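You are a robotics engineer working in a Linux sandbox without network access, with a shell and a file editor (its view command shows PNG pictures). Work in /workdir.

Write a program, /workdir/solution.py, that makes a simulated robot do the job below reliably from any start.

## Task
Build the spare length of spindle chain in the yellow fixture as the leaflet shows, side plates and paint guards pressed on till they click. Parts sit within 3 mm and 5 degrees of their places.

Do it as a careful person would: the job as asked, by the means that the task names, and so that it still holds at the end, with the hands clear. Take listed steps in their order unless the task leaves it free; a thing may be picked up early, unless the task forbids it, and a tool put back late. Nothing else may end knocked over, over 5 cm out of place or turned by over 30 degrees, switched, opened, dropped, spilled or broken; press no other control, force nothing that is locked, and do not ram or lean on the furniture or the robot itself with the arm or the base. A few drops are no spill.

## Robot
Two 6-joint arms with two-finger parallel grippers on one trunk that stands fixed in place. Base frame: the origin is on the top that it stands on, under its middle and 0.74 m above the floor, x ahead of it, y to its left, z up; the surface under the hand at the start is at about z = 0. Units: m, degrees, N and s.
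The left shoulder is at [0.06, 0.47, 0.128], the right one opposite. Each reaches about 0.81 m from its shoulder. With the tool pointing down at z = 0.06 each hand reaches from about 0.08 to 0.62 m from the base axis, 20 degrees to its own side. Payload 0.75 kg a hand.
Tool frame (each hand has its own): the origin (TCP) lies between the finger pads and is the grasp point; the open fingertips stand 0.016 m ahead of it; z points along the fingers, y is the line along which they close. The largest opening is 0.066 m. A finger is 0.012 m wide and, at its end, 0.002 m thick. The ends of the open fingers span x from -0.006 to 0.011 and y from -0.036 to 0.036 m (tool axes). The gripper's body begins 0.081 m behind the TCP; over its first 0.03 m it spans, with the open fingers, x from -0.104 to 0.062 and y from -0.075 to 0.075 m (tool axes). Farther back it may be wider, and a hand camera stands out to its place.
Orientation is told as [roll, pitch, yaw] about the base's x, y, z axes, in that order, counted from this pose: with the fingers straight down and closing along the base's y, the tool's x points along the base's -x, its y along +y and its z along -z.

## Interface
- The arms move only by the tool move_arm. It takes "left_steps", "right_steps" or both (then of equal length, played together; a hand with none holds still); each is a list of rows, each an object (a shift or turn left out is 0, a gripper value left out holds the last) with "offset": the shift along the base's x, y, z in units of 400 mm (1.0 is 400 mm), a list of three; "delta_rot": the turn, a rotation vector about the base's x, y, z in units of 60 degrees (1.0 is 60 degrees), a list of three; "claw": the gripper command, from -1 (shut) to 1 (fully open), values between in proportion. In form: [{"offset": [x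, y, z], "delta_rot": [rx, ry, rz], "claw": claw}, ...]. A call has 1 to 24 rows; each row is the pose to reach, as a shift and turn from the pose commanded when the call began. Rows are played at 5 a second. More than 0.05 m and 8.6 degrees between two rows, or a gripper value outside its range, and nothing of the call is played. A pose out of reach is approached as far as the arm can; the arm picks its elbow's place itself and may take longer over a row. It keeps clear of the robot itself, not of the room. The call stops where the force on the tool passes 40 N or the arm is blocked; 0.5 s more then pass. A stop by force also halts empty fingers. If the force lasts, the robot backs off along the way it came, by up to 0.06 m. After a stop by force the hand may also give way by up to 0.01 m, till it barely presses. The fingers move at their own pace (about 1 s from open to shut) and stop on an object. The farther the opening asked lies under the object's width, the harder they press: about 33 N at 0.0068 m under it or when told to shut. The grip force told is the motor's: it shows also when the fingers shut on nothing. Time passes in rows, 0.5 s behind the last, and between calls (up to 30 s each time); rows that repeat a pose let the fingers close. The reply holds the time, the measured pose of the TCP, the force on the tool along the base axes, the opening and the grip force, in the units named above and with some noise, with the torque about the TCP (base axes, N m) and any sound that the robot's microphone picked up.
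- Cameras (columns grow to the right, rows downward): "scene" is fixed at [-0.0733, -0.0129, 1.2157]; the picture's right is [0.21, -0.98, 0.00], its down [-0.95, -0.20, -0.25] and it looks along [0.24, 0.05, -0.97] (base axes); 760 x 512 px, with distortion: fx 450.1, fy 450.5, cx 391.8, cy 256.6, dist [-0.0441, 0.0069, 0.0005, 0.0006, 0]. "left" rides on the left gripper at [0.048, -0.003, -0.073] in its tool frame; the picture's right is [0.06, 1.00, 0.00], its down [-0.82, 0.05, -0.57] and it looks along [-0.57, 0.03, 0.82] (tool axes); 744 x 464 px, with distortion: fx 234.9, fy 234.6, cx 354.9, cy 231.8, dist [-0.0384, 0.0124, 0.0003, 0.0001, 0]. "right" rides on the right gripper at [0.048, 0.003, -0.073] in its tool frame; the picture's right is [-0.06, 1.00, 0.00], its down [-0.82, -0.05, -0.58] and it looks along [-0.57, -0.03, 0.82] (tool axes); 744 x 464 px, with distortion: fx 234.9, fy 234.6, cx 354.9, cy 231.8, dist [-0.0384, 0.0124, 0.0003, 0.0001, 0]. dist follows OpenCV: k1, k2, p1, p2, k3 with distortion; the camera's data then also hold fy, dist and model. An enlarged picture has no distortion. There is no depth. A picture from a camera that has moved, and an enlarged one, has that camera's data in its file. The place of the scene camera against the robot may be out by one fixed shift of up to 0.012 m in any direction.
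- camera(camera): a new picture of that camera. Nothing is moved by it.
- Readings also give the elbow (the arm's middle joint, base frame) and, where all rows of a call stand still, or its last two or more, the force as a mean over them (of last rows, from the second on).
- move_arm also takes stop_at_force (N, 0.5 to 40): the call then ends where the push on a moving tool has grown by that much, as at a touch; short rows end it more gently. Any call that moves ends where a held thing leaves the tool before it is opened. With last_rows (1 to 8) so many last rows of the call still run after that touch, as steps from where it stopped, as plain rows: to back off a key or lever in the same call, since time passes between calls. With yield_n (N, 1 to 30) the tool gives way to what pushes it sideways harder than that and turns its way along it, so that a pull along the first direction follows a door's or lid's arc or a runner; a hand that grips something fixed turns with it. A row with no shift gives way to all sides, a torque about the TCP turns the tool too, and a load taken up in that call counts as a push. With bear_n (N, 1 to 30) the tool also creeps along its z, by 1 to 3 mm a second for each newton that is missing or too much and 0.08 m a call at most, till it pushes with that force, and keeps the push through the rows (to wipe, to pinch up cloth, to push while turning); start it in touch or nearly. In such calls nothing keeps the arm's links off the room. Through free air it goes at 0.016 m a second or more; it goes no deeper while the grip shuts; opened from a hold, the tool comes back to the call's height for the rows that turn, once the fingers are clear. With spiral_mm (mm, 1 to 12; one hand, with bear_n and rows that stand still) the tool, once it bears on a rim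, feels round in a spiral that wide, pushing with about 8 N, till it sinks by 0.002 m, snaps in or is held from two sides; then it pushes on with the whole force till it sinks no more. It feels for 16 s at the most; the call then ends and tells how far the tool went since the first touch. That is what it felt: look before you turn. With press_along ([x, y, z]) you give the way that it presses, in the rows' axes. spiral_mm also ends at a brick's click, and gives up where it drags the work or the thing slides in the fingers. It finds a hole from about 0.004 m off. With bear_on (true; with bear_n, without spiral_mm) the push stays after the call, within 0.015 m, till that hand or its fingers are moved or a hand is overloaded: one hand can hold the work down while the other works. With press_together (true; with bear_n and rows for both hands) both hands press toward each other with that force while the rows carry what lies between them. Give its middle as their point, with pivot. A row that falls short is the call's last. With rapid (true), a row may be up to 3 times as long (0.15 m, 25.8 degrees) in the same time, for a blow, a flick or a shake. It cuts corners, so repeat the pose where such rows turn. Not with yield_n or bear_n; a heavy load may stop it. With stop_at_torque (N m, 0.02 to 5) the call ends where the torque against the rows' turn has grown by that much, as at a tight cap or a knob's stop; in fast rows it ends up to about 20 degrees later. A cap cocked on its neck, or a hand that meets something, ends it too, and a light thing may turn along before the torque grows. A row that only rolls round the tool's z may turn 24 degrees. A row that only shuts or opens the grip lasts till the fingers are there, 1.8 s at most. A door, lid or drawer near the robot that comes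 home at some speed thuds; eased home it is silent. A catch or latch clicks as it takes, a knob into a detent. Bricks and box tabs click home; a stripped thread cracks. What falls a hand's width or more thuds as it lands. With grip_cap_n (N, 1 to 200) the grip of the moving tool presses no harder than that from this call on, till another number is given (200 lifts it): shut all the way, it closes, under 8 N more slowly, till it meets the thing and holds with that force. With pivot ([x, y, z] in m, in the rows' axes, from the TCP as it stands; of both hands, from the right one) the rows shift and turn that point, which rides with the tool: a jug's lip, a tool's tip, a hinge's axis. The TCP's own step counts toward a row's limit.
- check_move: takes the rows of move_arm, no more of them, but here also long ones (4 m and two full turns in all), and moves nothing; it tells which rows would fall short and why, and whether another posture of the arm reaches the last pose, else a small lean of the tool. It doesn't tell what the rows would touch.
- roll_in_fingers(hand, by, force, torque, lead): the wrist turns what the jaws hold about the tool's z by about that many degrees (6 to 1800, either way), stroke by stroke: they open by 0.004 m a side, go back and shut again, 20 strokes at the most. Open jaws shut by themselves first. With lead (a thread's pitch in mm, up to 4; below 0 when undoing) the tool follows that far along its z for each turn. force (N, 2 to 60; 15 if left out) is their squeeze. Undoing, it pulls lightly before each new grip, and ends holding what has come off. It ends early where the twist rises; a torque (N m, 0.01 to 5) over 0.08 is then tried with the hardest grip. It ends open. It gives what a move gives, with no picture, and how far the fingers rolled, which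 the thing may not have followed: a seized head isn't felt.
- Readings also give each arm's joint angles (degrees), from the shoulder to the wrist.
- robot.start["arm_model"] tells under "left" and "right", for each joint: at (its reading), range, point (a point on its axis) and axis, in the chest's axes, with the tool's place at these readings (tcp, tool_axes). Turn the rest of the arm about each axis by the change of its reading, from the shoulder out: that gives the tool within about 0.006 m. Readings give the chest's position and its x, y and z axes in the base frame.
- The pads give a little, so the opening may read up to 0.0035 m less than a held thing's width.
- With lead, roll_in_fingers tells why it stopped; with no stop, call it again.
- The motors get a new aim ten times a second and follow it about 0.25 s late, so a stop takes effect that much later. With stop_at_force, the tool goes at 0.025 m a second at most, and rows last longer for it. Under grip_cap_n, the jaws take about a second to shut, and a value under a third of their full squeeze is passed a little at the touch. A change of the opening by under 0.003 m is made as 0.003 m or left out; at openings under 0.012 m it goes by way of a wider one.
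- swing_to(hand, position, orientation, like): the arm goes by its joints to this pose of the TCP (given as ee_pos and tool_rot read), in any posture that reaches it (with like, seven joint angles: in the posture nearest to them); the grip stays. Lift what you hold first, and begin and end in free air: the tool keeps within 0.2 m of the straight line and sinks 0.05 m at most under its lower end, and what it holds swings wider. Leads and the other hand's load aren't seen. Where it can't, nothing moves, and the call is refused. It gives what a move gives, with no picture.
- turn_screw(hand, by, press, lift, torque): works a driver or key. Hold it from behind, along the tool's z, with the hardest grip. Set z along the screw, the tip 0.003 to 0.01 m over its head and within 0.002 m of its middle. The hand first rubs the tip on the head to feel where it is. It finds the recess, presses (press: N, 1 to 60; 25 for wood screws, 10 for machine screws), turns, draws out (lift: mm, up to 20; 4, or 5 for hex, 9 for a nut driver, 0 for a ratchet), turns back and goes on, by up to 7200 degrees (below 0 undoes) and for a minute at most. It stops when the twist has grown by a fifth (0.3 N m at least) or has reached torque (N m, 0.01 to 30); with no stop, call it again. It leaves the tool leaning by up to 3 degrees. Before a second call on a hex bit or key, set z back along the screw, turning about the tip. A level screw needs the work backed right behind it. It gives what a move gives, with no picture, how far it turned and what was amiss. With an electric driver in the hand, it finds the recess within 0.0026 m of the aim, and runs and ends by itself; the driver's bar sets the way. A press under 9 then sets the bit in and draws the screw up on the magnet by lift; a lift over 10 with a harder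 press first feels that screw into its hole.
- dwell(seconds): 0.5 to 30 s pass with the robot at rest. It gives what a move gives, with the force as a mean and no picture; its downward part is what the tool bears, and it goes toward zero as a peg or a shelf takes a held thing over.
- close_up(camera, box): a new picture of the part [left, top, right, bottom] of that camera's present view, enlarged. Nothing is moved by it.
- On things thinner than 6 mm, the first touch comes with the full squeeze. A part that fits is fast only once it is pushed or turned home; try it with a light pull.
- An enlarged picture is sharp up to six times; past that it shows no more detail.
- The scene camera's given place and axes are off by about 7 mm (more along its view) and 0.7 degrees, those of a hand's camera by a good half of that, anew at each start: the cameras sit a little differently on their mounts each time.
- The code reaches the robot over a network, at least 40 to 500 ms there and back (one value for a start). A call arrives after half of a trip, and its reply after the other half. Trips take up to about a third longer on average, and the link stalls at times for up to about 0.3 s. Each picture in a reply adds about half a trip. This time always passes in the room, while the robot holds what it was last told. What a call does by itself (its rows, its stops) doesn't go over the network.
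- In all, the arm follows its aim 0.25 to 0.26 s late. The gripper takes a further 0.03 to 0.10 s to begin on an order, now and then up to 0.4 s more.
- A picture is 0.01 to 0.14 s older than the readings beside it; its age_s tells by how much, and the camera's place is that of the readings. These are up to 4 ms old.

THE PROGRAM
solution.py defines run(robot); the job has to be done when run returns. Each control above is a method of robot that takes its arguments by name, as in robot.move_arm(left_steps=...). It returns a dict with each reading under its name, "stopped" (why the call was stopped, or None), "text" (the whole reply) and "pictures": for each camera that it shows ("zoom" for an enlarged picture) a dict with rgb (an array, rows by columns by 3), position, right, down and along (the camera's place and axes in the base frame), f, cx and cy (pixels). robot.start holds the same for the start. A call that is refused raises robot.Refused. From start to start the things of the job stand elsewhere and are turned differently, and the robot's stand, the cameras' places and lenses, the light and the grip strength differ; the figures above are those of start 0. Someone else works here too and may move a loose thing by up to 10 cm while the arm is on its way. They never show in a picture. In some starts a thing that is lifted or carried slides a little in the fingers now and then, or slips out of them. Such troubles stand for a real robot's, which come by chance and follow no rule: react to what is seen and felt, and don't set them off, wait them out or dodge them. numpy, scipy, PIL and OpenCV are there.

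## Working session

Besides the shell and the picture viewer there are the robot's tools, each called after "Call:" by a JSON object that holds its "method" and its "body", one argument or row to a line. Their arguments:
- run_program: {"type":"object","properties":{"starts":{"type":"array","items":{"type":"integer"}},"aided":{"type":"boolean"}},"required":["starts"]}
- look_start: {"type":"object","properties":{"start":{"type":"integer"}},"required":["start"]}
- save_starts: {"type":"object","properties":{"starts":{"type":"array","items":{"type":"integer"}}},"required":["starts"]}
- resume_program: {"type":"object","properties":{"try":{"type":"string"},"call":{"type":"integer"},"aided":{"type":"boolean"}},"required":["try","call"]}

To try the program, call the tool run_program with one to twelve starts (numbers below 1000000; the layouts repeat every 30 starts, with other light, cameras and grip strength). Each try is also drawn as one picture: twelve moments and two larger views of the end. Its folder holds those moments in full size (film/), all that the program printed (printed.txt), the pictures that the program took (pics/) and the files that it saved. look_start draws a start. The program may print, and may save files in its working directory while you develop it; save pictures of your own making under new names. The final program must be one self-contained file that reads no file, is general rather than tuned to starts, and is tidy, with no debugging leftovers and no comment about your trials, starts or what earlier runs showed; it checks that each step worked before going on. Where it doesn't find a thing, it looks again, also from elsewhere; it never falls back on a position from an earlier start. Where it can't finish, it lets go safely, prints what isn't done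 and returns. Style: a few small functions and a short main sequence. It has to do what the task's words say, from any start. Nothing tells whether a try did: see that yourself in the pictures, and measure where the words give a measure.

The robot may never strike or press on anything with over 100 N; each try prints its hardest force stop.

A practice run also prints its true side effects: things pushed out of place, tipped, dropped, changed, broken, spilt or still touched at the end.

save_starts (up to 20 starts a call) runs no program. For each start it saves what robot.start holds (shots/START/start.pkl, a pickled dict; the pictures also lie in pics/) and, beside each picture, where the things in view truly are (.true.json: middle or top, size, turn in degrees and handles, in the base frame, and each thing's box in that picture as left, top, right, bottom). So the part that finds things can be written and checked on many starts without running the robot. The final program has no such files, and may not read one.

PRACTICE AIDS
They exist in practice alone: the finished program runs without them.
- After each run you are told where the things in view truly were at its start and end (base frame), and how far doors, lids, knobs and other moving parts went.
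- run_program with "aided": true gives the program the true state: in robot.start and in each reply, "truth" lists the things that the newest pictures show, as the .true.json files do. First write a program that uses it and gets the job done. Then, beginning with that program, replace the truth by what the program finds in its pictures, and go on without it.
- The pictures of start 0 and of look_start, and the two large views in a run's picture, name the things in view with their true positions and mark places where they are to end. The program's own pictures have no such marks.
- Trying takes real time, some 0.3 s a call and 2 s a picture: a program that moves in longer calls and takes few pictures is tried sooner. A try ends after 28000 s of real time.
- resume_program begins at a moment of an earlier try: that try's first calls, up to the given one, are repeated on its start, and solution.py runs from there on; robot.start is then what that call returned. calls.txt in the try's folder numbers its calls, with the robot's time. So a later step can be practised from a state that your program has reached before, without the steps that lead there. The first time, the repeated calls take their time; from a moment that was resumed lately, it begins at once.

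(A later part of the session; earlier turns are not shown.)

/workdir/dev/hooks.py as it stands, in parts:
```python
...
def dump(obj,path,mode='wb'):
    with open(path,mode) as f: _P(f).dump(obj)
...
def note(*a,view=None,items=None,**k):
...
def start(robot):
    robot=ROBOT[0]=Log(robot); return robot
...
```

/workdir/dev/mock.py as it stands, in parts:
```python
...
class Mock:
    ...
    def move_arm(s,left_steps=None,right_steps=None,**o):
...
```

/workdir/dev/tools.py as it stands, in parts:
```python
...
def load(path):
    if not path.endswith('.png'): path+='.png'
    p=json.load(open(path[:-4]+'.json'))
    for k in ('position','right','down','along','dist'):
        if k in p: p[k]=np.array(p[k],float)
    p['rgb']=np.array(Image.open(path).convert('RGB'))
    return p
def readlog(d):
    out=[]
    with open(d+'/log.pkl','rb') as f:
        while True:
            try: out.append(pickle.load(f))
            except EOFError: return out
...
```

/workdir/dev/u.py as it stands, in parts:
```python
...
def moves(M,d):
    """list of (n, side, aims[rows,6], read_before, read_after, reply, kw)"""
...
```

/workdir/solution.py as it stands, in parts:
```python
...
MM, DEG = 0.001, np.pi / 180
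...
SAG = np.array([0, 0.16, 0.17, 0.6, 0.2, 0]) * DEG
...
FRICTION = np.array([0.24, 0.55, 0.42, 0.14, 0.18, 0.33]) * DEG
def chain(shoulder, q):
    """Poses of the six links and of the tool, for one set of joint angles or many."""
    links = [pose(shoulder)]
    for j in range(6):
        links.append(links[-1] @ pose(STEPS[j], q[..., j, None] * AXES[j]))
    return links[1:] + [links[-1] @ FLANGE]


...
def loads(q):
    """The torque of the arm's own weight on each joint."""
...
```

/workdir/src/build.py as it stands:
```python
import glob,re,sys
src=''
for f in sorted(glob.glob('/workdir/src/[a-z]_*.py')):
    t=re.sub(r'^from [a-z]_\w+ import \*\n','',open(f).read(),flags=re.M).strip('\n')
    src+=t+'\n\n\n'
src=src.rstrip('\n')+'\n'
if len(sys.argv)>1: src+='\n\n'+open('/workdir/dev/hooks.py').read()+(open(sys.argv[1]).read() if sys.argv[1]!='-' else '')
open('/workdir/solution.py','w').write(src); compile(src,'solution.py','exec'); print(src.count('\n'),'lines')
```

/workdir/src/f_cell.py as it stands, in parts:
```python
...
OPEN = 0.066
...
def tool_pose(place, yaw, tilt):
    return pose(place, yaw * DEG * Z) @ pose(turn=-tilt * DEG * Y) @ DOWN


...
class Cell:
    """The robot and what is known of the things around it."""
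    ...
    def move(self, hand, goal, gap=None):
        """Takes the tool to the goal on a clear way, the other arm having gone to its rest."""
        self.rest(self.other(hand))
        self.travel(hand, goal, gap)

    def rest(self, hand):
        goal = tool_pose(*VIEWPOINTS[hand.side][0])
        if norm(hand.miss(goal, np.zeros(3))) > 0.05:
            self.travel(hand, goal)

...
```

```bash
cd /workdir && for k in 72 102 16; do echo == $k; grep -v "^[0-9]* [0-9]*s above" runs/014_start$k/notes.txt | sed -e 's/fix=\[[^]]*\]//' | cut -c1-190 | tail -n +9; done
```

```text
== 72
40 85s measure 0.53 0.58 part=[0.1 0.6 0.1 0.0 0.1 -0.0]  off=[-0.7 0.5 19.9 -0.1 -0.5 -0.6]
42 92s wiggle off=[5.3 0.2 3.4 0.8 -0.8 0.1] F=[0.4 -0.2 4.3]
43 92s measure 0.49 0.69 part=[-0.4 -0.0 -0.5 0.1 0.3 -0.3]  off=[5.4 0.5 3.5 1.2 -0.6 0.7]
46 95s measure 0.52 0.57 part=[0.3 -0.1 0.3 0.1 0.9 0.2]  off=[1.1 -1.6 17.8 -0.8 -0.3 -0.4]
48 102s wiggle off=[-0.5 -0.8 3.3 0.4 -0.6 0.0] F=[-1.8 1.7 -0.3]
49 102s measure 0.48 0.69 part=[-0.3 0.0 -0.3 -0.2 -1.1 -0.0]  off=[-0.4 0.1 3.7 2.0 -0.3 0.4]
52 105s measure 0.56 0.62 part=[-0.2 0.1 0.2 0.2 1.0 0.1]  off=[1.9 -1.4 26.4 -1.2 -1.1 -0.4]
54 113s wiggle off=[6.0 0.6 3.6 0.6 -1.4 -0.0] F=[0.0 -0.7 5.7]
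55 113s measure 0.47 0.70 part=[0.3 -0.0 -0.4 -0.2 -0.5 0.0]  off=[5.8 1.1 3.5 1.5 -0.8 0.2]
58 116s measure 0.56 0.60 part=[0.4 -0.0 0.1 0.3 1.2 0.1]  off=[1.7 -1.8 21.2 -1.5 -0.6 -0.2]
60 123s wiggle off=[1.8 0.3 3.8 0.5 -0.7 -0.3] F=[-0.4 0.9 4.4]
61 123s measure 0.47 0.69 part=[-0.4 0.1 0.2 0.1 -0.7 -0.2]  off=[1.6 1.0 3.5 1.6 -0.5 0.2]
64 127s measure 0.55 0.60 part=[0.2 -0.1 -0.2 0.1 1.0 0.1]  off=[1.4 -1.7 22.2 -1.5 -0.4 -0.6]
66 134s wiggle off=[0.8 -0.1 4.0 0.5 -0.8 0.0] F=[0.5 0.1 5.2]
67 134s measure 0.47 0.69 part=[-0.1 -0.0 -0.3 -0.1 -1.6 -0.1]  off=[0.6 1.0 3.7 2.6 -0.4 0.4]
70 137s measure 0.54 0.61 part=[0.0 0.1 0.3 0.0 1.1 0.4]  off=[1.2 -2.4 25.5 -1.4 -0.9 -0.7]
72 144s wiggle off=[0.4 -0.4 1.1 0.5 -0.4 -0.2] F=[0.2 1.3 2.7]
73 144s measure 0.41 0.67 part=[-0.1 -0.2 -0.2 -0.2 -0.8 -0.1]  off=[0.4 0.2 0.7 1.9 0.1 0.3]
76 148s measure 0.52 0.73 part=[0.5 -0.0 -0.1 0.0 0.6 0.4]  off=[0.6 -2.4 17.6 -0.6 0.3 -0.6]
78 154s wiggle off=[-0.4 -0.5 3.1 0.5 -0.5 0.0] F=[-0.4 0.2 4.6]
79 154s measure 0.48 0.72 part=[-0.6 0.3 -0.4 -0.4 -1.0 -0.1]  off=[-0.6 0.1 3.5 1.7 0.0 0.1]
82 158s measure 0.54 0.62 part=[-0.2 0.1 0.2 0.0 0.9 0.1]  off=[0.3 -0.6 20.9 -1.5 -0.7 -0.4]
84 165s wiggle off=[5.8 0.4 3.6 0.5 -1.1 -0.3] F=[0.3 -2.5 4.3]
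85 165s measure 0.47 0.71 part=[-0.0 -0.1 -0.1 -0.2 -0.7 -0.3]  off=[5.7 1.0 3.5 1.6 -0.7 0.2]
== 102
41 93s measure 0.60 0.75 part=[-0.3 0.3 0.1 -0.0 0.1 0.2]  off=[0.4 -0.6 20.2 0.3 -0.3 -0.2]
43 100s wiggle off=[4.7 -0.3 3.2 0.0 -0.7 0.2] F=[0.3 -0.3 5.4]
44 100s measure 0.45 0.70 part=[-0.0 -0.3 -0.4 -0.1 -1.3 0.1]  off=[4.6 0.3 3.4 1.6 -0.6 0.1]
47 104s measure 0.60 0.75 part=[0.7 1.3 0.5 -0.3 1.4 -0.0]  off=[-1.0 -0.4 18.9 -1.1 0.3 0.3]
49 111s wiggle off=[1.7 -0.8 2.4 0.0 -0.9 -0.0] F=[0.6 -1.9 1.9]
50 111s measure 0.46 0.70 part=[-0.5 -1.3 -1.0 0.3 -1.5 -0.1]  off=[2.9 0.1 3.1 1.8 -1.2 0.0]
53 115s measure 0.60 0.72 part=[-0.0 0.3 0.6 0.0 1.2 0.1]  off=[1.0 -2.1 24.1 -1.4 -0.6 -0.5]
55 123s wiggle off=[3.1 -0.2 3.6 0.2 -0.5 -0.5] F=[-0.5 1.3 5.4]
56 123s measure 0.47 0.70 part=[-0.1 -0.2 -0.2 -0.1 -1.3 -0.1]  off=[2.9 0.2 3.5 1.7 -0.3 -0.4]
59 127s measure 0.56 0.74 part=[-0.1 -0.2 0.1 0.1 1.2 0.1]  off=[-0.8 -2.5 18.5 -1.6 0.1 0.0]
61 134s wiggle off=[1.5 0.5 4.1 0.6 -0.7 -0.2] F=[-1.2 0.2 0.4]
62 134s measure 0.46 0.70 part=[-0.0 -0.1 0.1 -0.1 -1.6 -0.1]  off=[1.4 1.0 4.2 2.4 -0.5 -0.1]
65 138s measure 0.59 0.60 part=[0.3 0.3 0.0 0.1 1.4 0.1]  off=[0.9 -1.8 27.3 -1.9 -1.0 -0.6]
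67 146s wiggle off=[0.4 -0.4 0.9 0.3 -0.4 0.1] F=[-0.3 2.1 2.9]
68 146s measure 0.42 0.69 part=[-0.1 -0.1 -0.1 -0.0 -0.4 -0.0]  off=[0.4 -0.2 0.5 1.3 -0.2 0.3]
71 150s measure 0.58 0.71 part=[0.0 0.3 -0.1 0.1 0.4 0.0]  off=[0.8 -0.8 17.9 -0.3 0.3 -0.0]
73 157s wiggle off=[0.7 0.1 6.1 0.3 -0.9 0.2] F=[0.2 -1.0 0.6]
74 157s measure 0.49 0.69 part=[-0.0 -0.2 -0.2 -0.2 -1.3 -0.0]  off=[0.8 0.7 6.3 1.7 -0.7 0.2]
77 161s measure 0.61 0.63 part=[0.4 0.1 0.3 0.1 1.4 0.1]  off=[0.5 0.7 26.5 -1.5 -1.0 -0.0]
79 168s wiggle off=[2.7 -0.6 3.6 0.4 -1.1 -0.0] F=[-0.1 0.0 5.1]
80 168s measure 0.47 0.67 part=[-0.6 -0.0 -0.6 -0.0 -1.3 0.0]  off=[2.6 0.2 3.6 2.2 -0.8 0.1]
83 172s measure 0.61 0.63 part=[-0.1 -0.2 0.2 0.0 1.2 0.0]  off=[0.1 -0.2 21.5 -1.4 -0.2 -0.5]
85 180s wiggle off=[5.5 0.2 3.8 0.1 -1.2 -0.2] F=[-1.8 -0.4 5.7]
86 180s measure 0.47 0.69 part=[0.4 -0.2 -0.1 -0.1 -1.1 -0.1]  off=[5.5 0.4 3.7 1.6 -0.8 0.1]
== 16
43 93s measure 0.65 0.71 part=[0.0 0.3 -0.1 -0.0 -0.1 0.1]  off=[1.6 -3.0 24.1 0.2 -0.1 -0.3]
45 108s spiral off=[-0.9 0.7 0.8 -0.6 -1.8 0.2] F=[-0.4 0.5 1.7] txt=['the right tool went since the first touch: [-0.0004, -0.0041, -0.0021]', 'stopped in row 3 (right hand): it sank and be
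47 109s measure 0.54 0.72 part=[0.2 -0.1 -0.5 0.1 -1.5 -0.0]  off=[-0.5 1.1 1.1 1.0 -2.0 0.3]
50 113s measure 0.66 0.72 part=[-0.2 -0.3 0.2 0.1 1.1 -0.1]  off=[1.8 -3.2 27.1 -1.7 -0.6 -0.2]
52 134s spiral off=[9.4 0.6 2.3 -0.4 -1.0 -0.4] F=[0.7 -1.1 6.6] txt=['the right tool went since the first touch: [-0.0001, 0.0034, -0.0004]']
54 135s measure 0.56 0.70 part=[0.3 0.5 -1.0 0.3 -2.3 0.0]  off=[8.9 1.0 3.1 1.9 -0.9 -0.3]
57 139s measure 0.65 0.72 part=[0.0 -0.1 1.0 0.1 1.3 0.2]  off=[1.4 -2.8 22.3 -1.4 -0.4 -0.4]
59 156s spiral off=[-0.4 0.2 0.6 -0.6 -2.3 0.9] F=[-1.1 0.3 -0.5] txt=['the right tool went since the first touch: [0.0001, -0.0034, -0.0018]', 'stopped in row 3 (right hand): it sank and be
61 157s measure 0.53 0.71 part=[0.0 -0.0 -0.6 -0.4 -1.3 -0.1]  off=[-0.5 0.8 1.3 0.8 -2.2 1.0]
64 161s measure 0.65 0.72 part=[-0.1 -0.0 0.3 -0.1 1.1 0.1]  off=[1.1 -1.9 23.6 -1.4 -0.4 -0.2]
66 173s spiral off=[-0.2 -0.6 -0.1 -0.6 -1.3 0.5] F=[-0.6 0.9 3.9] txt=['the right tool went since the first touch: [0.0027, -0.0043, -0.0072]', 'stopped in row 3 (right hand): it sank and b
68 174s measure 0.55 0.70 part=[0.6 -0.2 -1.2 -0.3 -3.5 -0.2]  off=[-0.5 0.8 0.8 3.1 -1.0 0.8]
71 178s measure 0.62 0.62 part=[-0.3 -0.6 -1.0 -0.0 1.0 0.1]  off=[-1.9 -1.6 21.8 -2.3 0.3 -0.1]
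73 199s spiral off=[12.4 -0.3 5.4 -0.2 -1.2 1.3] F=[-1.7 -4.1 9.2] txt=['the right tool went since the first touch: [0.0, 0.0027, 0.0001]']
75 200s measure 0.55 0.63 part=[0.4 1.0 1.1 0.1 -0.8 0.0]  off=[11.8 0.6 3.2 1.5 -1.0 1.4]
78 204s measure 0.62 0.64 part=[0.1 0.1 0.5 -0.1 1.1 0.1]  off=[2.2 -2.2 24.3 -2.0 -0.6 0.0]
80 224s spiral off=[-0.4 -0.7 3.7 -0.8 -1.2 -0.2] F=[-0.3 0.5 1.1] txt=['the right tool went since the first touch: [0.0034, -0.0022, -0.006]']
82 225s measure 0.56 0.70 part=[-0.1 -0.3 -0.6 0.4 -1.5 -0.3]  off=[0.3 -0.2 4.8 0.1 -1.7 0.1]
85 229s measure 0.61 0.70 part=[-0.1 0.1 0.2 0.1 1.0 0.1]  off=[-0.1 -2.0 23.6 -1.2 -0.6 -0.1]
87 250s spiral off=[8.9 -1.5 6.1 -0.3 -0.8 -0.1] F=[-4.3 -5.8 5.7] txt=['the right tool went since the first touch: [0.0002, 0.0028, 0.0001]']
89 251s measure 0.55 0.77 part=[-0.0 0.3 -0.3 -0.0 -0.8 -0.2]  off=[9.0 -1.2 6.8 0.5 -0.8 0.1]
92 255s measure 0.57 0.69 part=[0.2 -0.4 0.1 0.1 1.1 0.1]  off=[2.6 0.0 22.3 -0.9 -0.6 -0.0]
94 271s spiral off=[0.3 -1.4 3.6 -1.0 -1.2 1.5] F=[0.2 0.0 -0.7] txt=['the right tool went since the first touch: [-0.0005, -0.005, -0.0026]', 'stopped in row 3 (right hand): it sank and bea
96 272s measure 0.53 0.71 part=[-0.3 -0.1 -0.1 -0.4 -0.7 -0.5]  off=[-1.6 -1.0 4.0 -0.2 -0.7 1.9]
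```

```bash
cd /workdir && cat dev/x3.py dev/t27.py dev/u.py; ls runs | tr '\n' ' '; grep above runs/014_start16/notes.txt
```

```text
def raw(hand,aims):
    base,rows=chain(hand.shoulder,hand.aim)[-1],chain(hand.shoulder,np.array(aims))[-1]
    steps=[{'offset':list((T[:3,3]-base[:3,3])/.4),'delta_rot':list(twist(T@inv(base))[3:]/(60*DEG))} for T in rows]
    hand.note(hand.robot.move_arm(**{hand.side+'_steps':steps},rapid=True)); hand.aim=aims[-1]
def run(robot):
    robot=start(robot); cell=Cell(robot); n=int(os.getcwd().split('start')[-1])
    for hand in cell.hands[::-1]: cell.rest(hand)
    hand=cell.hands[n%2]; cell.fences=[]
    if 0:
        for p,yaw,tilt in (((.258,.30,.035),-90,25),((.258,.26,.05),-90,5),((.258,.17,.06),-90,10)):
            cell.move(hand,tool_pose(p,yaw,tilt),OPEN); hand.look(); hand.look(np.array([(.24,.2,.02),(.276,.2,.02),(.258,.24,0)]) if p[1]>.2 else np.array([(.24,.1,.02),(.276,.1,.02),(.258,.15,0)]))
    T=tool_pose((.258,.03*(1-2*(n%2)),.14),0,0); cell.move(hand,T,OPEN)
    q=joints_for(hand.shoulder,T); c=q-SAG*loads(q); R=np.random.default_rng(n); out=[]
    F=np.array([.3,.65,-.5,.25,-.3,.35])*DEG
    for k in range(48):
        m=k%6; goal=c+R.normal(size=6)*.7*DEG; a0=hand.aim; r0=hand.read
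        if m==0: aims=[goal]*3
        if m==1: aims=[goal+F*a*(-1)**i for i,a in enumerate(np.linspace(4,1,10))]+[goal]
        if m==2: aims=[goal+F*a*(-1)**(i//2) for i,a in enumerate(np.repeat(np.linspace(2.2,1,6),2))]+[goal]
        if m==3: aims=[goal+F*a*(-1)**i for i,a in enumerate(np.linspace(3,1.5,6))]+[goal]
        if m==4: aims=[goal+F*a*(-1)**i for i,a in enumerate(np.linspace(6,1,16))]+[goal]
        if m==5: aims=[goal+F*a for a in (-4,-4,-4,-3,-2,-1,0,.5,.8,1,1)]
        raw(hand,aims); r1=hand.read; hand.note(robot.dwell(seconds=.5)); out.append((m,a0,r0,goal+SAG*loads(q),r1,hand.read))
    pickle.dump((q,out),open('srv.pkl','wb'))
import sys; sys.path[:0]=['/workdir','/workdir/dev']
from u import *
import solution as M
from solution import *
a,b=int(sys.argv[2]),int(sys.argv[3])
for n,s,q,r0,r1,r,kw in moves(M,'/workdir/runs/'+sys.argv[1]):
    if a<=n<=b: print(n,s[0],len(q)-1,'daim',' '.join('%5.2f'%x for x in (q[-1]-q[0])/DEG),'| dread',' '.join('%5.2f'%x for x in (r1-r0)/DEG),'| aim-read',' '.join('%5.2f'%x for x in (q[-1]-r1+SAG*loads(r1))/DEG))
import sys; sys.path.insert(0,'/workdir/src')
import glob,pickle,json,time
import numpy as np,cv2
from PIL import Image
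from tools import load,readlog,hcat
np.set_printoptions(linewidth=220,suppress=True,precision=2)
class Fake:
    def __init__(s,d):
        s.log=readlog(d); s.start=s.log[0][3]
def rgb(view): return np.clip(np.exp(view.log)-12,0,255).astype(np.uint8)
def overlay(M,view,items,k=1,gain=1.0):
    im=cv2.resize(rgb(view),None,fx=k,fy=k,interpolation=cv2.INTER_CUBIC); eye=np.linalg.inv(view.camera())
    if gain!=1: im=(255*(im/255.)**(1/gain)).astype(np.uint8)
    for n,(solids,T) in enumerate(items):
        cover=[(s,eye@t) for j,(s,t) in enumerate(items) if j!=n]
        for p in M.outline(view,solids,eye@T,cover,spacing=5/k)[1]:
            cv2.circle(im,tuple(np.round(((p+.5)*k-.5)*16).astype(int)),9,[(255,0,0),(255,0,255),(0,0,255)][n%3],-1,cv2.LINE_AA,4)
    return im
def picfiles(d):
    ns=[l[0] for l in readlog(d) if l[1] in ('camera','close_up')]
    fs=sorted(glob.glob(d+'/pics/*.png'),key=lambda f:int(f.split('/')[-1].split('_')[0]))
    fs=fs[len(fs)-len(ns):]
    return dict(zip(ns,fs))
def restore(d,views):
    P=picfiles(d)
    for v in views:
        v.log=np.log(cv2.GaussianBlur(np.array(Image.open(P[v.n]).convert('RGB')).astype(np.float32),(0,0),0.7)+12)
def truth(n):
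    out={}
    for f in glob.glob(f'/workdir/shots/{n}/pics/*.true.json'):
        j=json.load(open(f)); j=j if isinstance(j,list) else j.get('things',j)
        for t in j: out[(t['name'],tuple(t['centre']))]=t
    return list(out.values())
def grid(ims,cols,w=None):
    if w: ims=[cv2.resize(i,(w,int(i.shape[0]*w/i.shape[1])),interpolation=cv2.INTER_AREA) for i in ims]
    h=max(i.shape[0] for i in ims); w=max(i.shape[1] for i in ims); W=np.zeros((h*((len(ims)+cols-1)//cols),w*cols,3),np.uint8)
    for k,i in enumerate(ims): W[k//cols*h:k//cols*h+i.shape[0],k%cols*w:k%cols*w+i.shape[1]]=i
    Image.fromarray(W).save('/workdir/pics/m.png')
def moves(M,d):
    """list of (n, side, aims[rows,6], read_before, read_after, reply, kw)"""
    out=[]; aim={}; read={}
    def rd(r,s): return M.joints_for(sh[s],M.pose(r[s+'_ee_pos'],M.Rotation.from_euler('xyz',r[s+'_tool_rot'],degrees=True).as_rotvec())@M.DOWN)
    sh={'left':np.array([.06,.47,.128]),'right':np.array([.06,-.47,.128])}
    for n,name,kw,r,_ in readlog(d):
        if name=='start':
            for s in sh: read[s]=rd(r,s)
        if name=='swing_to':
            s=kw['hand']; aim[s]=M.pose(kw['position'],M.Rotation.from_euler('xyz',kw['orientation'],degrees=True).as_rotvec())@M.DOWN; read[s]=rd(r,s)
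        if name=='move_arm':
            for s in sh:
                if s+'_steps' in kw:
                    Ts=[]
                    for row in kw[s+'_steps']:
                        T=M.pose(turn=np.array(row.get('delta_rot',[0,0,0]))*60*M.DEG)@aim[s]; T[:3,3]=aim[s][:3,3]+np.array(row.get('offset',[0,0,0]))*.4; Ts.append(T)
                    q=M.joints_for(sh[s],np.array([aim[s]]+Ts)); aim[s]=Ts[-1]; a=rd(r,s); out.append((n,s,q,read[s],a,r,kw)); read[s]=a
    return out
002_start2 003_start2 004_start2 005_start10 006_start10 007_start1 007_start12 007_start8 008_start1 008_start11 008_start3 008_start4 008_start5 008_start9 009_start0 009_start1 009_start10 009_start12 009_start13 009_start15 009_start16 009_start18 009_start2 009_start6 009_start7 009_start9 010_start1 010_start12 010_start16 011_start0 011_start12 011_start13 012_start12 012_start13 013_start102 013_start12 013_start16 013_start42 013_start72 014_start102 014_start12 014_start16 014_start42 014_start72 44 96s above off=[1.0 1.1 6.4 0.2 -0.2 -0.1]
51 116s above off=[3.1 1.6 7.5 -0.3 -0.2 0.5]
58 141s above off=[0.6 2.5 12.1 -0.3 -0.6 0.5]
65 164s above off=[2.8 2.1 8.2 -0.3 -0.5 0.1]
72 181s above off=[4.7 1.3 13.1 -0.3 -0.7 0.4]
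79 207s above off=[1.6 2.8 13.1 -0.7 -0.4 0.4]
86 232s above off=[2.2 -1.2 7.7 -0.5 -0.2 0.1]
93 257s above off=[2.7 -1.1 13.4 -0.8 -0.5 0.2]
```

```bash
cd /workdir && cat dev/t28.py dev/t29.py; python3 dev/t28.py 2>&1 | tail -30; python3 dev/t27.py 014_start72 40 66
```

```text
import sys; sys.path[:0]=['/workdir','/workdir/dev']
from u import *
from solution import *
for d in sys.argv[1:]:
    q,out=pickle.load(open(f'runs/{d}/srv.pkl','rb')); sh=np.zeros(3); print(d,q/DEG)
    for m in sorted({o[0] for o in out}):
        E=np.array([o[4]-o[3] for o in out if o[0]==m])/DEG; C=np.array([o[5]-o[4] for o in out if o[0]==m])/DEG
        P=np.array([(chain(sh,o[5])[-1]-chain(sh,o[3])[-1])@[0,0,.02,1] for o in out if o[0]==m])[:,:3]*1000
        print(m,'mean',E.mean(0),'sd',E.std(0,ddof=1),'creep',np.sqrt((C**2).mean(0)),'xyz sd',P.std(0,ddof=1))
import sys; sys.path[:0]=['/workdir','/workdir/dev']
from u import *
from solution import *
for d in sys.argv[1:]:
    q,out=pickle.load(open(f'runs/{d}/srv.pkl','rb')); sh=np.zeros(3)
    for m in (5,4):
      for o in out:
        if o[0]==m:
            A,B=chain(sh,o[5])[-1],chain(sh,o[3])[-1]
            print(m,(o[5]-o[3])/DEG,(A-B)[:3,3]*1000,twist(A@inv(B))[3:]/DEG)
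41 l 6 daim -0.38  1.28 -0.17  0.30 -0.98 -1.09 | dread -0.16  1.26 -0.01  0.13 -1.20 -0.66 | aim-read -0.19  0.69 -0.10  0.19  0.09 -0.59
42 l 20 daim -0.15  0.58  1.00  0.16 -1.29 -0.22 | dread -0.42  0.34  0.43  0.65 -1.43 -0.77 | aim-read  0.08  0.93  0.47 -0.30  0.23 -0.04
44 l 6 daim -0.23 -1.38 -1.84  0.47  1.85 -0.39 | dread  0.04 -0.02 -1.26 -0.08  2.26  0.04 | aim-read -0.19 -0.43 -0.11  0.24 -0.19 -0.46
45 l 4 daim  0.63 -1.39  0.24 -0.98  1.15  1.73 | dread  0.22 -0.88 -0.03 -0.42  0.96  0.80 | aim-read  0.22 -0.95  0.17 -0.31 -0.00  0.46
47 l 5 daim -0.33  0.68  2.06  1.02 -2.20 -1.23 | dread  0.00  0.01  1.87  0.52 -1.96 -0.50 | aim-read -0.11 -0.29  0.35  0.20 -0.23 -0.27
48 l 20 daim -0.17  0.82  0.57  0.30 -1.34 -0.22 | dread -0.28 -0.07  1.10  0.55 -1.65 -0.53 | aim-read -0.00  0.60 -0.18 -0.05  0.07  0.04
50 l 6 daim -0.08 -1.83 -1.02  0.17  1.75 -0.10 | dread -0.04 -0.69 -0.90  0.23  1.62 -0.10 | aim-read -0.05 -0.55 -0.30 -0.12  0.20  0.04
51 l 3 daim  0.96  1.27 -2.60 -2.18  2.66  2.06 | dread  0.57  0.09 -2.51 -2.03  2.61  1.62 | aim-read  0.34  0.63 -0.38 -0.26  0.25  0.48
53 l 8 daim -0.50  1.36  1.52  1.78 -2.24 -1.53 | dread -0.06  1.60  0.75  1.48 -1.62 -0.66 | aim-read -0.10  0.40  0.39  0.03 -0.38 -0.39
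54 l 20 daim -0.21  0.43  1.16  0.05 -1.80 -0.39 | dread -0.57 -0.19  1.25  0.17 -2.71 -0.80 | aim-read  0.26  1.02  0.30 -0.09  0.53  0.02
56 l 6 daim -0.34 -1.70 -1.28  0.05  1.09 -0.26 | dread -0.02 -0.10 -0.70  0.04  1.53 -0.04 | aim-read -0.06 -0.58 -0.28 -0.09  0.09 -0.19
57 l 4 daim  0.76 -1.13 -0.80 -1.35  2.32  1.45 | dread  0.47 -0.81 -1.15 -1.23  2.49  0.74 | aim-read  0.22 -0.91  0.07 -0.20 -0.08  0.51
59 l 6 daim -0.43  1.01  2.32  1.93 -2.63 -1.33 | dread -0.05 -0.02  1.96  1.46 -2.45 -0.69 | aim-read -0.16  0.12  0.43  0.26 -0.26 -0.13
60 l 20 daim -0.20  1.13  0.60  0.20 -1.27 -0.20 | dread -0.53  0.50  0.63  0.46 -1.39 -0.36 | aim-read  0.17  0.75  0.40 -0.01 -0.14  0.03
62 l 6 daim -0.30 -1.62 -1.48  0.16  1.93  0.05 | dread -0.03 -0.33 -0.69  0.30  1.55  0.10 | aim-read -0.10 -0.55 -0.40 -0.15  0.24 -0.01
63 l 4 daim  0.64  0.01 -2.03 -1.75  2.49  1.27 | dread  0.42 -0.01 -2.28 -1.69  2.77  1.03 | aim-read  0.12 -0.53 -0.15 -0.19 -0.04  0.22
65 l 6 daim -0.65  0.39  3.21  1.80 -3.17 -1.95 | dread -0.41  0.05  2.49  1.73 -2.92 -1.44 | aim-read -0.13 -0.20  0.57 -0.13 -0.30 -0.29
66 l 20 daim -0.04  0.84  0.69 -0.20 -1.31  0.01 | dread -0.15  0.04  0.97  0.11 -1.67 -0.30 | aim-read -0.02  0.60  0.29 -0.44  0.07  0.02
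```

```bash
cd /workdir && python3 dev/t28.py 012_start12 012_start13; python3 dev/t29.py 012_start12 | head -8; python3 - <<'E'
import sys; sys.path[:0]=['/workdir','/workdir/dev']
from u import *
L=readlog('/workdir/runs/014_start12')
for l in L:
    if l[0] in (45,46): print(l[3]['text'])
E
```

```text
012_start12 [-65.77  25.72 -19.56  -0.    83.84 -65.77]
0 mean [ 0.1   0.06 -0.2  -0.02 -0.08  0.1 ] sd [0.16 0.4  0.3  0.16 0.17 0.23] creep [0.01 0.04 0.07 0.05 0.07 0.01] xyz sd [1.42 1.13 4.09]
1 mean [0.   0.04 0.03 0.03 0.04 0.03] sd [0.09 0.14 0.22 0.08 0.16 0.17] creep [0.02 0.01 0.03 0.03 0.02 0.02] xyz sd [0.7  0.61 1.29]
2 mean [-0.07 -0.03  0.1  -0.03  0.1   0.03] sd [0.08 0.19 0.37 0.13 0.3  0.14] creep [0.02 0.03 0.06 0.04 0.04 0.02] xyz sd [0.46 1.01 0.63]
3 mean [-0.07 -0.01  0.05  0.02  0.13 -0.05] sd [0.11 0.22 0.36 0.1  0.14 0.2 ] creep [0.02 0.04 0.05 0.04 0.06 0.02] xyz sd [0.59 1.21 1.2 ]
4 mean [-0.    0.1  -0.02  0.03  0.11  0.  ] sd [0.09 0.25 0.19 0.08 0.14 0.1 ] creep [0.01 0.03 0.04 0.02 0.06 0.01] xyz sd [0.68 0.49 1.52]
5 mean [ 0.09 -0.02 -0.21  0.09 -0.1   0.05] sd [0.05 0.15 0.24 0.15 0.22 0.2 ] creep [0.02 0.03 0.06 0.03 0.03 0.02] xyz sd [0.83 0.31 0.4 ]
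012_start13 [ 65.77  25.72 -19.56   0.    83.84  65.77]
0 mean [-0.17  0.03 -0.15 -0.06  0.08 -0.04] sd [0.25 0.74 0.35 0.14 0.17 0.22] creep [0.02 0.04 0.07 0.04 0.07 0.02] xyz sd [2.01 1.5  5.36]
1 mean [-0.    0.15 -0.1  -0.08  0.14 -0.02] sd [0.13 0.17 0.34 0.06 0.34 0.21] creep [0.02 0.01 0.04 0.05 0.03 0.04] xyz sd [1.24 0.63 1.52]
2 mean [-0.01  0.04  0.1  -0.09  0.08 -0.15] sd [0.14 0.2  0.34 0.12 0.27 0.11] creep [0.03 0.02 0.07 0.07 0.04 0.03] xyz sd [1.22 0.99 1.5 ]
3 mean [ 0.06  0.19 -0.1  -0.14  0.16 -0.02] sd [0.13 0.22 0.34 0.08 0.24 0.18] creep [0.02 0.03 0.06 0.04 0.06 0.02] xyz sd [1.21 0.93 1.13]
4 mean [-0.01 -0.01  0.05 -0.03  0.04  0.04] sd [0.14 0.17 0.26 0.08 0.18 0.13] creep [0.01 0.04 0.06 0.02 0.07 0.01] xyz sd [0.99 1.18 0.89]
5 mean [ 0.    0.06 -0.17  0.02 -0.05 -0.06] sd [0.06 0.16 0.28 0.09 0.24 0.1 ] creep [0.02 0.04 0.07 0.04 0.06 0.02] xyz sd [0.49 0.69 0.6 ]
5 [ 0.08 -0.08 -0.21  0.29 -0.25  0.2 ] [ 2.22 -0.83  1.77] [-0.37 -0.49 -0.14]
5 [ 0.06  0.03 -0.19 -0.07 -0.   -0.11] [ 0.62 -0.6   0.81] [-0.18 -0.01  0.18]
5 [ 0.11  0.15 -0.53  0.08  0.09  0.33] [ 1.87 -1.18  1.52] [-0.23 -0.2  -0.23]
5 [ 0.   -0.22  0.1   0.08 -0.28 -0.29] [ 0.47 -0.33  1.31] [-0.33 -0.23  0.28]
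5 [ 0.12  0.26 -0.69 -0.06  0.33 -0.05] [ 1.42 -1.21  1.38] [-0.11  0.02  0.16]
5 [ 0.12 -0.09 -0.17  0.13 -0.19  0.27] [ 1.85 -0.64  1.66] [-0.37 -0.3  -0.17]
5 [ 0.11  0.02 -0.18  0.1  -0.08  0.06] [ 1.6  -0.41  0.74] [-0.17 -0.19  0.03]
5 [ 0.17  0.02 -0.2   0.26 -0.29  0.01] [ 2.85 -0.67  0.89] [-0.31 -0.43  0.13]
time: 90.4
left_ee_pos: [0.2563, -0.0137, 0.0473]
left_tool_rot: [-1.3, 2.3, 2.4]
left_ft_force: [-0.3, -0.4, -0.5]
left_ft_torque: [-0.01, -0.02, 0.04]
left_finger_gap: 0.0408
left_gripper_force: 33.0
left_joint angles: [66.9, 38.0, 0.0, 67.6, 2.7, 74.0, 68.6]
left_elbow: [0.151, 0.2569, 0.3281]
right_ee_pos: [0.2985, -0.4762, 0.2602]
right_tool_rot: [-1.7, -0.4, -0.7]
right_ft_force: [1.2, -0.1, 0.6]
right_ft_torque: [-0.03, 0.01, -0.01]
right_finger_gap: 0.066
right_gripper_force: 0.0
right_joint angles: [-0.1, -22.8, 0.0, 106.6, -1.7, 95.8, 0.4]
right_elbow: [-0.001, -0.47, 0.4281]
left joints allow a turn about the tool's z of: [240.0, -100.0]
chest position: [-0.0001, 0.0001, 0.1279]
chest axes: [[1.0, 0.0, 0.0], [0.0, 1.0, 0.0], [0.0, 0.0, 1.0]]
time: 108.0
left_ee_pos: [0.2579, -0.0129, 0.0414]
left_tool_rot: [-0.4, 2.5, 2.1]
left_ft_force: [0.4, 0.5, 3.5]
left_mean force: [-0.24, 0.72, 6.34]
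left_ft_torque: [-0.01, -0.03, -0.01]
left_finger_gap: 0.0408
left_gripper_force: 33.1
left_joint angles: [66.7, 39.1, 0.0, 66.9, 2.6, 74.6, 68.1]
left_elbow: [0.1529, 0.2539, 0.323]
right_ee_pos: [0.2982, -0.4765, 0.2602]
right_tool_rot: [-1.7, -0.5, -0.7]
right_ft_force: [-0.1, 0.3, 0.6]
right_mean force: [0.63, 0.18, 0.2]
right_ft_torque: [0.02, 0.01, 0.0]
right_finger_gap: 0.066
right_gripper_force: 0.1
right_joint angles: [-0.1, -22.9, 0.0, 106.7, -1.7, 95.8, 0.4]
right_elbow: [-0.0019, -0.4699, 0.428]
left joints allow a turn about the tool's z of: [240.0, -100.0]
the left tool went since the first touch: [0.0002, 0.0034, -0.0023]
chest position: [-0.0001, 0.0001, 0.1279]
chest axes: [[1.0, 0.0, 0.0], [0.0, 1.0, 0.0], [0.0, 0.0, 1.0]]
stopped in row 3 (left hand): it sank and bears again, or is held from two sides; the commanded pose is now the measured one
```

```bash
cd /workdir && cat > dev/t31.py <<'E'
import sys; sys.path[:0]=['/workdir','/workdir/dev']
from u import *
import solution as M
from solution import *
from scipy.optimize import least_squares
def data(d):
    out=[]
    for n,s,q,r0,r1,r,kw in moves(M,'/workdir/runs/'+d):
        if set(kw)-{s+'_steps','rapid'} or r['stopped'] or r[s+'_ee_pos'][2]<.06: continue
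        out.append((s,q,r0,r1,loads(q)))
    return out
def sim(p,D):
    # p: sag, F, Fload, per joint
    E=[]
    for s,q,r0,r1,L in D:
        x=r0.copy()
        for a,l in zip(q[1:],L[1:]):
            c=a+p[0]*l; F=p[1]+p[2]*abs(l); x=np.clip(x,c-F,c+F)
        E.append(r1-x)
    return np.array(E)
for d in sys.argv[1:]:
  D0=data(d)
  for side in ('left','right'):
    D=[x for x in D0 if x[0]==side]
    if len(D)<14: continue
    p0=np.array([SAG,FRICTION,0*SAG])
    f=lambda v:np.r_[sim(v.reshape(3,6),D).ravel(),(v-p0.ravel())*np.repeat([.5,.1,2],6)]/DEG
    r=least_squares(f,p0.ravel(),loss='soft_l1',f_scale=.2,diff_step=None,x_scale=DEG*.1); p=r.x.reshape(3,6); E=sim(p,D)
    sh=np.zeros(3); P=np.array([(chain(sh,x[3])[-1]-chain(sh,x[3]-e)[-1])[:3,3] for x,e in zip(D,E)])*1000
    print(d,side[0],len(D),'sag',p[0]/DEG,'F',p[1]/DEG,'FL',p[2,1:3]/DEG,'sd',E.std(0)/DEG,'xyz',P.std(0),'sd0',np.sqrt((sim(p0,D)**2).mean(0))/DEG)
E
python3 dev/t31.py 012_start12 012_start13 010_start12 010_start1 010_start16 014_start42 014_start72 014_start102
```

```text
012_start12 l 50 sag [ 0.    0.17  0.15 -0.3   0.11 -0.  ] F [0.27 0.38 0.39 0.17 0.18 0.35] FL [ 0.05 -0.  ] sd [0.1  0.2  0.28 0.11 0.21 0.16] xyz [0.98 0.78 1.15] sd0 [0.11 0.27 0.29 0.15 0.21 0.17]
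012_start13 r 50 sag [ 0.    0.19  0.13  0.57  0.19 -0.  ] F [0.33 0.25 0.43 0.18 0.2  0.35] FL [0.09 0.01] sd [0.14 0.19 0.3  0.09 0.26 0.17] xyz [1.02 1.18 1.28] sd0 [0.17 0.34 0.33 0.1  0.26 0.17]
010_start12 l 51 sag [ 0.    0.17  0.18  0.58 -0.01  0.01] F [0.24 0.37 0.42 0.08 0.14 0.31] FL [ 0.05 -0.01] sd [0.09 0.14 0.24 0.12 0.19 0.14] xyz [0.58 0.65 0.86] sd0 [0.09 0.21 0.25 0.13 0.2  0.14]
010_start12 r 18 sag [0.   0.17 0.17 0.59 0.36 0.01] F [0.29 0.2  0.47 0.11 0.14 0.21] FL [0.07 0.01] sd [0.12 0.1  0.18 0.08 0.19 0.15] xyz [0.39 0.58 0.96] sd0 [0.13 0.17 0.19 0.09 0.19 0.2 ]
010_start1 l 21 sag [0.   0.17 0.17 0.5  0.29 0.01] F [0.24 0.18 0.74 0.08 0.14 0.36] FL [ 0.06 -0.07] sd [0.09 0.11 0.17 0.09 0.18 0.17] xyz [0.55 0.51 0.84] sd0 [0.09 0.17 0.2  0.12 0.18 0.17]
010_start16 l 15 sag [0.   0.18 0.17 0.73 0.13 0.  ] F [0.28 0.26 0.44 0.04 0.08 0.44] FL [0.07 0.  ] sd [0.07 0.14 0.16 0.06 0.17 0.19] xyz [0.59 0.68 0.91] sd0 [0.14 0.18 0.17 0.11 0.21 0.28]
010_start16 r 30 sag [ 0.    0.18  0.15  0.55  0.2  -0.01] F [0.32 0.45 0.61 0.1  0.17 0.27] FL [ 0.05 -0.02] sd [0.13 0.16 0.26 0.1  0.21 0.19] xyz [0.74 0.81 1.16] sd0 [0.15 0.25 0.3  0.11 0.21 0.19]
014_start42 l 18 sag [0.   0.18 0.17 0.61 0.14 0.  ] F [0.25 0.28 0.39 0.14 0.15 0.28] FL [0.07 0.  ] sd [0.07 0.14 0.18 0.1  0.16 0.16] xyz [0.52 0.53 0.67] sd0 [0.07 0.18 0.18 0.11 0.17 0.16]
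014_start72 l 15 sag [0.   0.18 0.14 0.28 0.15 0.01] F [0.24 0.29 0.46 0.11 0.14 0.31] FL [ 0.07 -0.  ] sd [0.07 0.13 0.19 0.1  0.15 0.12] xyz [0.6  0.54 0.79] sd0 [0.08 0.21 0.22 0.12 0.16 0.16]
014_start102 l 16 sag [ 0.    0.17  0.16  0.51  0.4  -0.  ] F [0.21 0.48 0.41 0.11 0.13 0.33] FL [ 0.03 -0.  ] sd [0.06 0.11 0.19 0.11 0.17 0.14] xyz [0.52 0.41 0.58] sd0 [0.07 0.12 0.19 0.11 0.17 0.15]
```

```bash
cd /workdir
cat > dev/x5.py <<'E'
def raw(hand,rows,**o):
    hand.note(hand.robot.move_arm(**{hand.side+'_steps':[{'offset':list(np.array(r,float)/400)} for r in rows]},**o))
    r=hand.reply; return np.r_[np.array(r[hand.side+'_ee_pos'])*1000,r[hand.side+'_tool_rot']]
def run(robot):
    robot=start(robot); cell=Cell(robot); n=int(os.getcwd().split('start')[-1])
    for hand in cell.hands[::-1]: cell.rest(hand)
    hand=cell.hands[0]; cell.fences=[]
    T=tool_pose((.258,.03,.14),0,0); cell.move(hand,T,OPEN); out={}
    out['still1']=[raw(hand,[(0,0,0)]) for k in range(12)]
    out['still8']=[raw(hand,[(0,0,0)]*8) for k in range(6)]
    for name,tail in (('updown0',0),('updown5',5)):
        out[name]=[raw(hand,[(0,0,z) for z in (10,20,20,20,15,10,6,3,0)+(0,)*tail]) for k in range(10)]
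    for name,d in (('x',(.5,0,0)),('y',(0,.5,0)),('z',(0,0,-.7))):
        out[name]=[raw(hand,[d]) for k in range(20)]
    pickle.dump(out,open('srv.pkl','wb'))
E
python3 src/build.py dev/x5.py
```

```text
1081 lines
```

Call:
{"method": "run_program", "body": {
  "starts": [12]
}}

```text
start 12: the program ran to its end; ended at 143 s after 103 calls; force stops 0; side effects: none; picture: runs/015_start12/film.png
truly, at the start (base frame, m): pin link middle [0.341, 0.071, 0.023], turned -130.0 degrees; pin link middle [0.136, 0.163, 0.023], turned 2.0 degrees; pin link middle [0.185, 0.114, 0.023], turned 50.0 degrees; roller link middle [0.269, 0.234, 0.009], turned 179.0 degrees; roller link middle [0.301, 0.319, 0.009], turned 85.0 degrees; roller link middle [0.297, 0.178, 0.009], turned -47.0 degrees; roller link middle [0.358, -0.007, 0.009], turned 16.0 degrees; black spindle middle [0.425, 0.011, 0.077], turned 91.0 degrees; silver spindle middle [0.43, -0.188, 0.089], turned 91.0 degrees; black spindle middle [0.426, -0.039, 0.077], turned 91.0 degrees; black spindle middle [0.427, -0.088, 0.077], turned 91.0 degrees; silver spindle middle [0.431, -0.238, 0.089], turned 91.0 degrees; black spindle middle [0.428, -0.138, 0.077], turned 91.0 degrees; side plate middle [0.119, -0.224, 0.022], turned -96.0 degrees; side plate middle [0.165, -0.228, 0.022], turned -96.0 degrees; side plate middle [0.211, -0.233, 0.022], turned -96.0 degrees
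truly, at the end (base frame, m): pin link middle [0.341, 0.071, 0.023], turned -130.0 degrees; pin link middle [0.136, 0.163, 0.023], turned 2.0 degrees; pin link middle [0.185, 0.114, 0.023], turned 50.0 degrees; roller link middle [0.269, 0.234, 0.009], turned 179.0 degrees; roller link middle [0.301, 0.319, 0.009], turned 85.0 degrees; roller link middle [0.297, 0.178, 0.009], turned -47.0 degrees; roller link middle [0.358, -0.007, 0.009], turned 16.0 degrees; black spindle middle [0.425, 0.011, 0.077], turned 91.0 degrees; silver spindle middle [0.43, -0.188, 0.089], turned 91.0 degrees; black spindle middle [0.426, -0.039, 0.077], turned 91.0 degrees; black spindle middle [0.427, -0.088, 0.077], turned 91.0 degrees; silver spindle middle [0.431, -0.238, 0.089], turned 91.0 degrees; black spindle middle [0.428, -0.138, 0.077], turned 91.0 degrees; side plate middle [0.119, -0.224, 0.022], turned -96.0 degrees; side plate middle [0.165, -0.228, 0.022], turned -96.0 degrees; side plate middle [0.211, -0.233, 0.022], turned -96.0 degrees
```

```bash
cd /workdir && python3 - <<'E'
import pickle,numpy as np
np.set_printoptions(linewidth=220,suppress=True,precision=1)
o=pickle.load(open('runs/015_start12/srv.pkl','rb')); b=o['still1'][0]
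for k,v in o.items():
    print(k); print((np.array(v)-b).T)
E
```

```text
still1
[[ 0.   0.1  0.1  0.6  0.5  0.5  0.5  0.4  0.4  0.4  0.3  0.3]
 [ 0.  -0.2 -0.3 -1.5 -1.5 -1.6 -1.6 -1.6 -1.6 -1.7 -1.7 -1.7]
 [ 0.   0.1  0.1  0.1  0.   0.  -0.1 -0.2 -0.2 -0.3 -0.3 -0.4]
 [ 0.   0.   0.  -0.3 -0.3 -0.3 -0.3 -0.3 -0.3 -0.3 -0.3 -0.3]
 [ 0.   0.   0.  -0.2 -0.2 -0.2 -0.2 -0.2 -0.2 -0.2 -0.2 -0.2]
 [ 0.   0.   0.   0.   0.  -0.1 -0.1 -0.1 -0.1 -0.1 -0.1 -0.1]]
still8
[[ 0.   0.  -0.1 -0.1 -0.1 -0.2]
 [-1.7 -1.8 -1.9 -2.  -2.  -2.1]
 [-0.6 -0.7 -0.7 -0.7 -0.8 -0.9]
 [-0.3 -0.3 -0.3 -0.3 -0.3 -0.3]
 [-0.2 -0.2 -0.2 -0.2 -0.2 -0.2]
 [-0.1 -0.1 -0.1 -0.1 -0.1 -0.1]]
updown0
[[ 0.5  0.4  0.3  0.1  0.5  0.   0.   0.1 -0.1  0.2]
 [-3.6 -3.7 -3.6 -3.  -4.3 -3.4 -3.6 -4.3 -4.  -4.4]
 [ 1.4  1.3  1.5  0.3  2.8  0.2  0.7  1.4  1.1  2.2]
 [-0.6 -0.6 -0.6 -0.4 -0.6 -0.5 -0.5 -0.6 -0.5 -0.7]
 [-0.3 -0.3 -0.3 -0.2 -0.3 -0.2 -0.3 -0.3 -0.3 -0.3]
 [-0.1 -0.1 -0.1 -0.1 -0.1 -0.1 -0.1 -0.1 -0.1 -0.1]]
updown5
[[ 0.  -0.1 -0.3 -0.2 -0.2 -0.4 -0.3 -0.2 -0.2 -0.1]
 [-3.8 -3.9 -3.5 -3.8 -4.3 -3.5 -3.7 -3.9 -3.9 -4.4]
 [-0.5 -0.2 -0.9 -0.2  0.8 -0.3  0.2  0.2 -0.1  0.8]
 [-0.5 -0.5 -0.4 -0.4 -0.5 -0.4 -0.4 -0.5 -0.5 -0.5]
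 [-0.3 -0.3 -0.2 -0.2 -0.3 -0.2 -0.2 -0.2 -0.2 -0.3]
 [-0.1 -0.1 -0.1 -0.1 -0.1 -0.1 -0.1 -0.1 -0.1 -0.1]]
x
[[-0.1 -0.2 -0.2 -0.2  0.2  0.2  0.6  0.7  0.7  0.8  2.4  2.5  3.3  3.4  4.3  4.4  4.8  6.3  6.4  6.8]
 [-4.4 -4.3 -4.  -4.  -3.8 -3.7 -3.2 -3.2 -3.1 -3.1 -2.7 -2.7 -2.3 -2.3 -1.9 -1.9 -2.3 -2.3 -2.4 -3. ]
 [ 0.4  0.3 -0.1 -0.2 -0.3 -0.4 -0.5 -0.5 -0.5 -0.5 -0.5 -0.6 -0.8 -0.8 -0.5 -0.6 -1.7 -1.9 -1.9 -1.8]
 [-0.5 -0.5 -0.4 -0.4 -0.4 -0.4 -0.3 -0.3 -0.2 -0.2 -0.3 -0.3 -0.3 -0.3 -0.3 -0.3 -0.2 -0.2 -0.2 -0.2]
 [-0.3 -0.3 -0.2 -0.2 -0.2 -0.2 -0.2 -0.2 -0.1 -0.1 -0.1 -0.1 -0.2 -0.1 -0.1 -0.1 -0.1 -0.1 -0.1 -0.1]
 [-0.1 -0.1 -0.1 -0.1  0.   0.   0.   0.   0.   0.   0.   0.   0.   0.   0.   0.   0.   0.   0.   0. ]]
y
[[ 6.9  6.9  7.5  7.6  7.1  7.1  7.   6.9  7.2  7.2  7.2  7.5  7.5  7.5  7.2  6.9  8.2  8.2  7.8  7.8]
 [-3.  -3.  -2.8 -2.8 -2.2 -2.1 -1.3 -0.7 -0.8 -0.7 -0.4  0.7  1.2  1.3  2.4  2.8  3.7  3.8  4.6  5.3]
 [-1.8 -1.8 -1.8 -1.9 -3.4 -3.4 -4.3 -5.1 -5.3 -5.3 -5.7 -7.4 -8.  -7.9 -9.1 -9.2 -9.4 -9.3 -9.3 -9.1]
 [-0.2 -0.2 -0.2 -0.2 -0.1 -0.1  0.1  0.2  0.1  0.1  0.2  0.4  0.5  0.5  0.5  0.5  0.5  0.5  0.5  0.5]
 [-0.1 -0.1 -0.1 -0.1 -0.1  0.   0.   0.1  0.   0.   0.1  0.1  0.2  0.2  0.2  0.2  0.2  0.2  0.2  0.2]
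 [ 0.   0.   0.   0.   0.   0.   0.   0.   0.   0.   0.   0.   0.   0.   0.   0.   0.   0.   0.   0. ]]
z
[[  8.1   8.1   8.1   8.3   8.    8.    8.1   8.2   8.2   8.4   8.5   8.5   8.8   8.4   8.6   8.5   8.4   8.6   8.8   8.1]
 [  5.3   5.4   5.5   5.5   6.2   6.2   6.    6.    6.1   5.8   5.2   5.1   5.4   5.8   5.5   5.6   6.1   5.7   6.1   6.6]
 [ -9.3  -9.2  -9.2  -9.9 -12.  -12.  -12.3 -12.3 -12.3 -12.5 -12.5 -12.6 -13.5 -14.4 -14.4 -14.5 -15.9 -16.2 -17.2 -18.9]
 [  0.5   0.5   0.5   0.4   0.5   0.5   0.4   0.3   0.3   0.2   0.1   0.1   0.1   0.1   0.    0.    0.1  -0.1   0.    0.1]
 [  0.2   0.2   0.2   0.2   0.2   0.2   0.2   0.2   0.2   0.1   0.    0.    0.    0.    0.    0.    0.    0.    0.    0. ]
 [ -0.1  -0.1   0.   -0.1   0.    0.    0.    0.    0.    0.    0.    0.    0.    0.    0.    0.    0.    0.    0.    0. ]]
```

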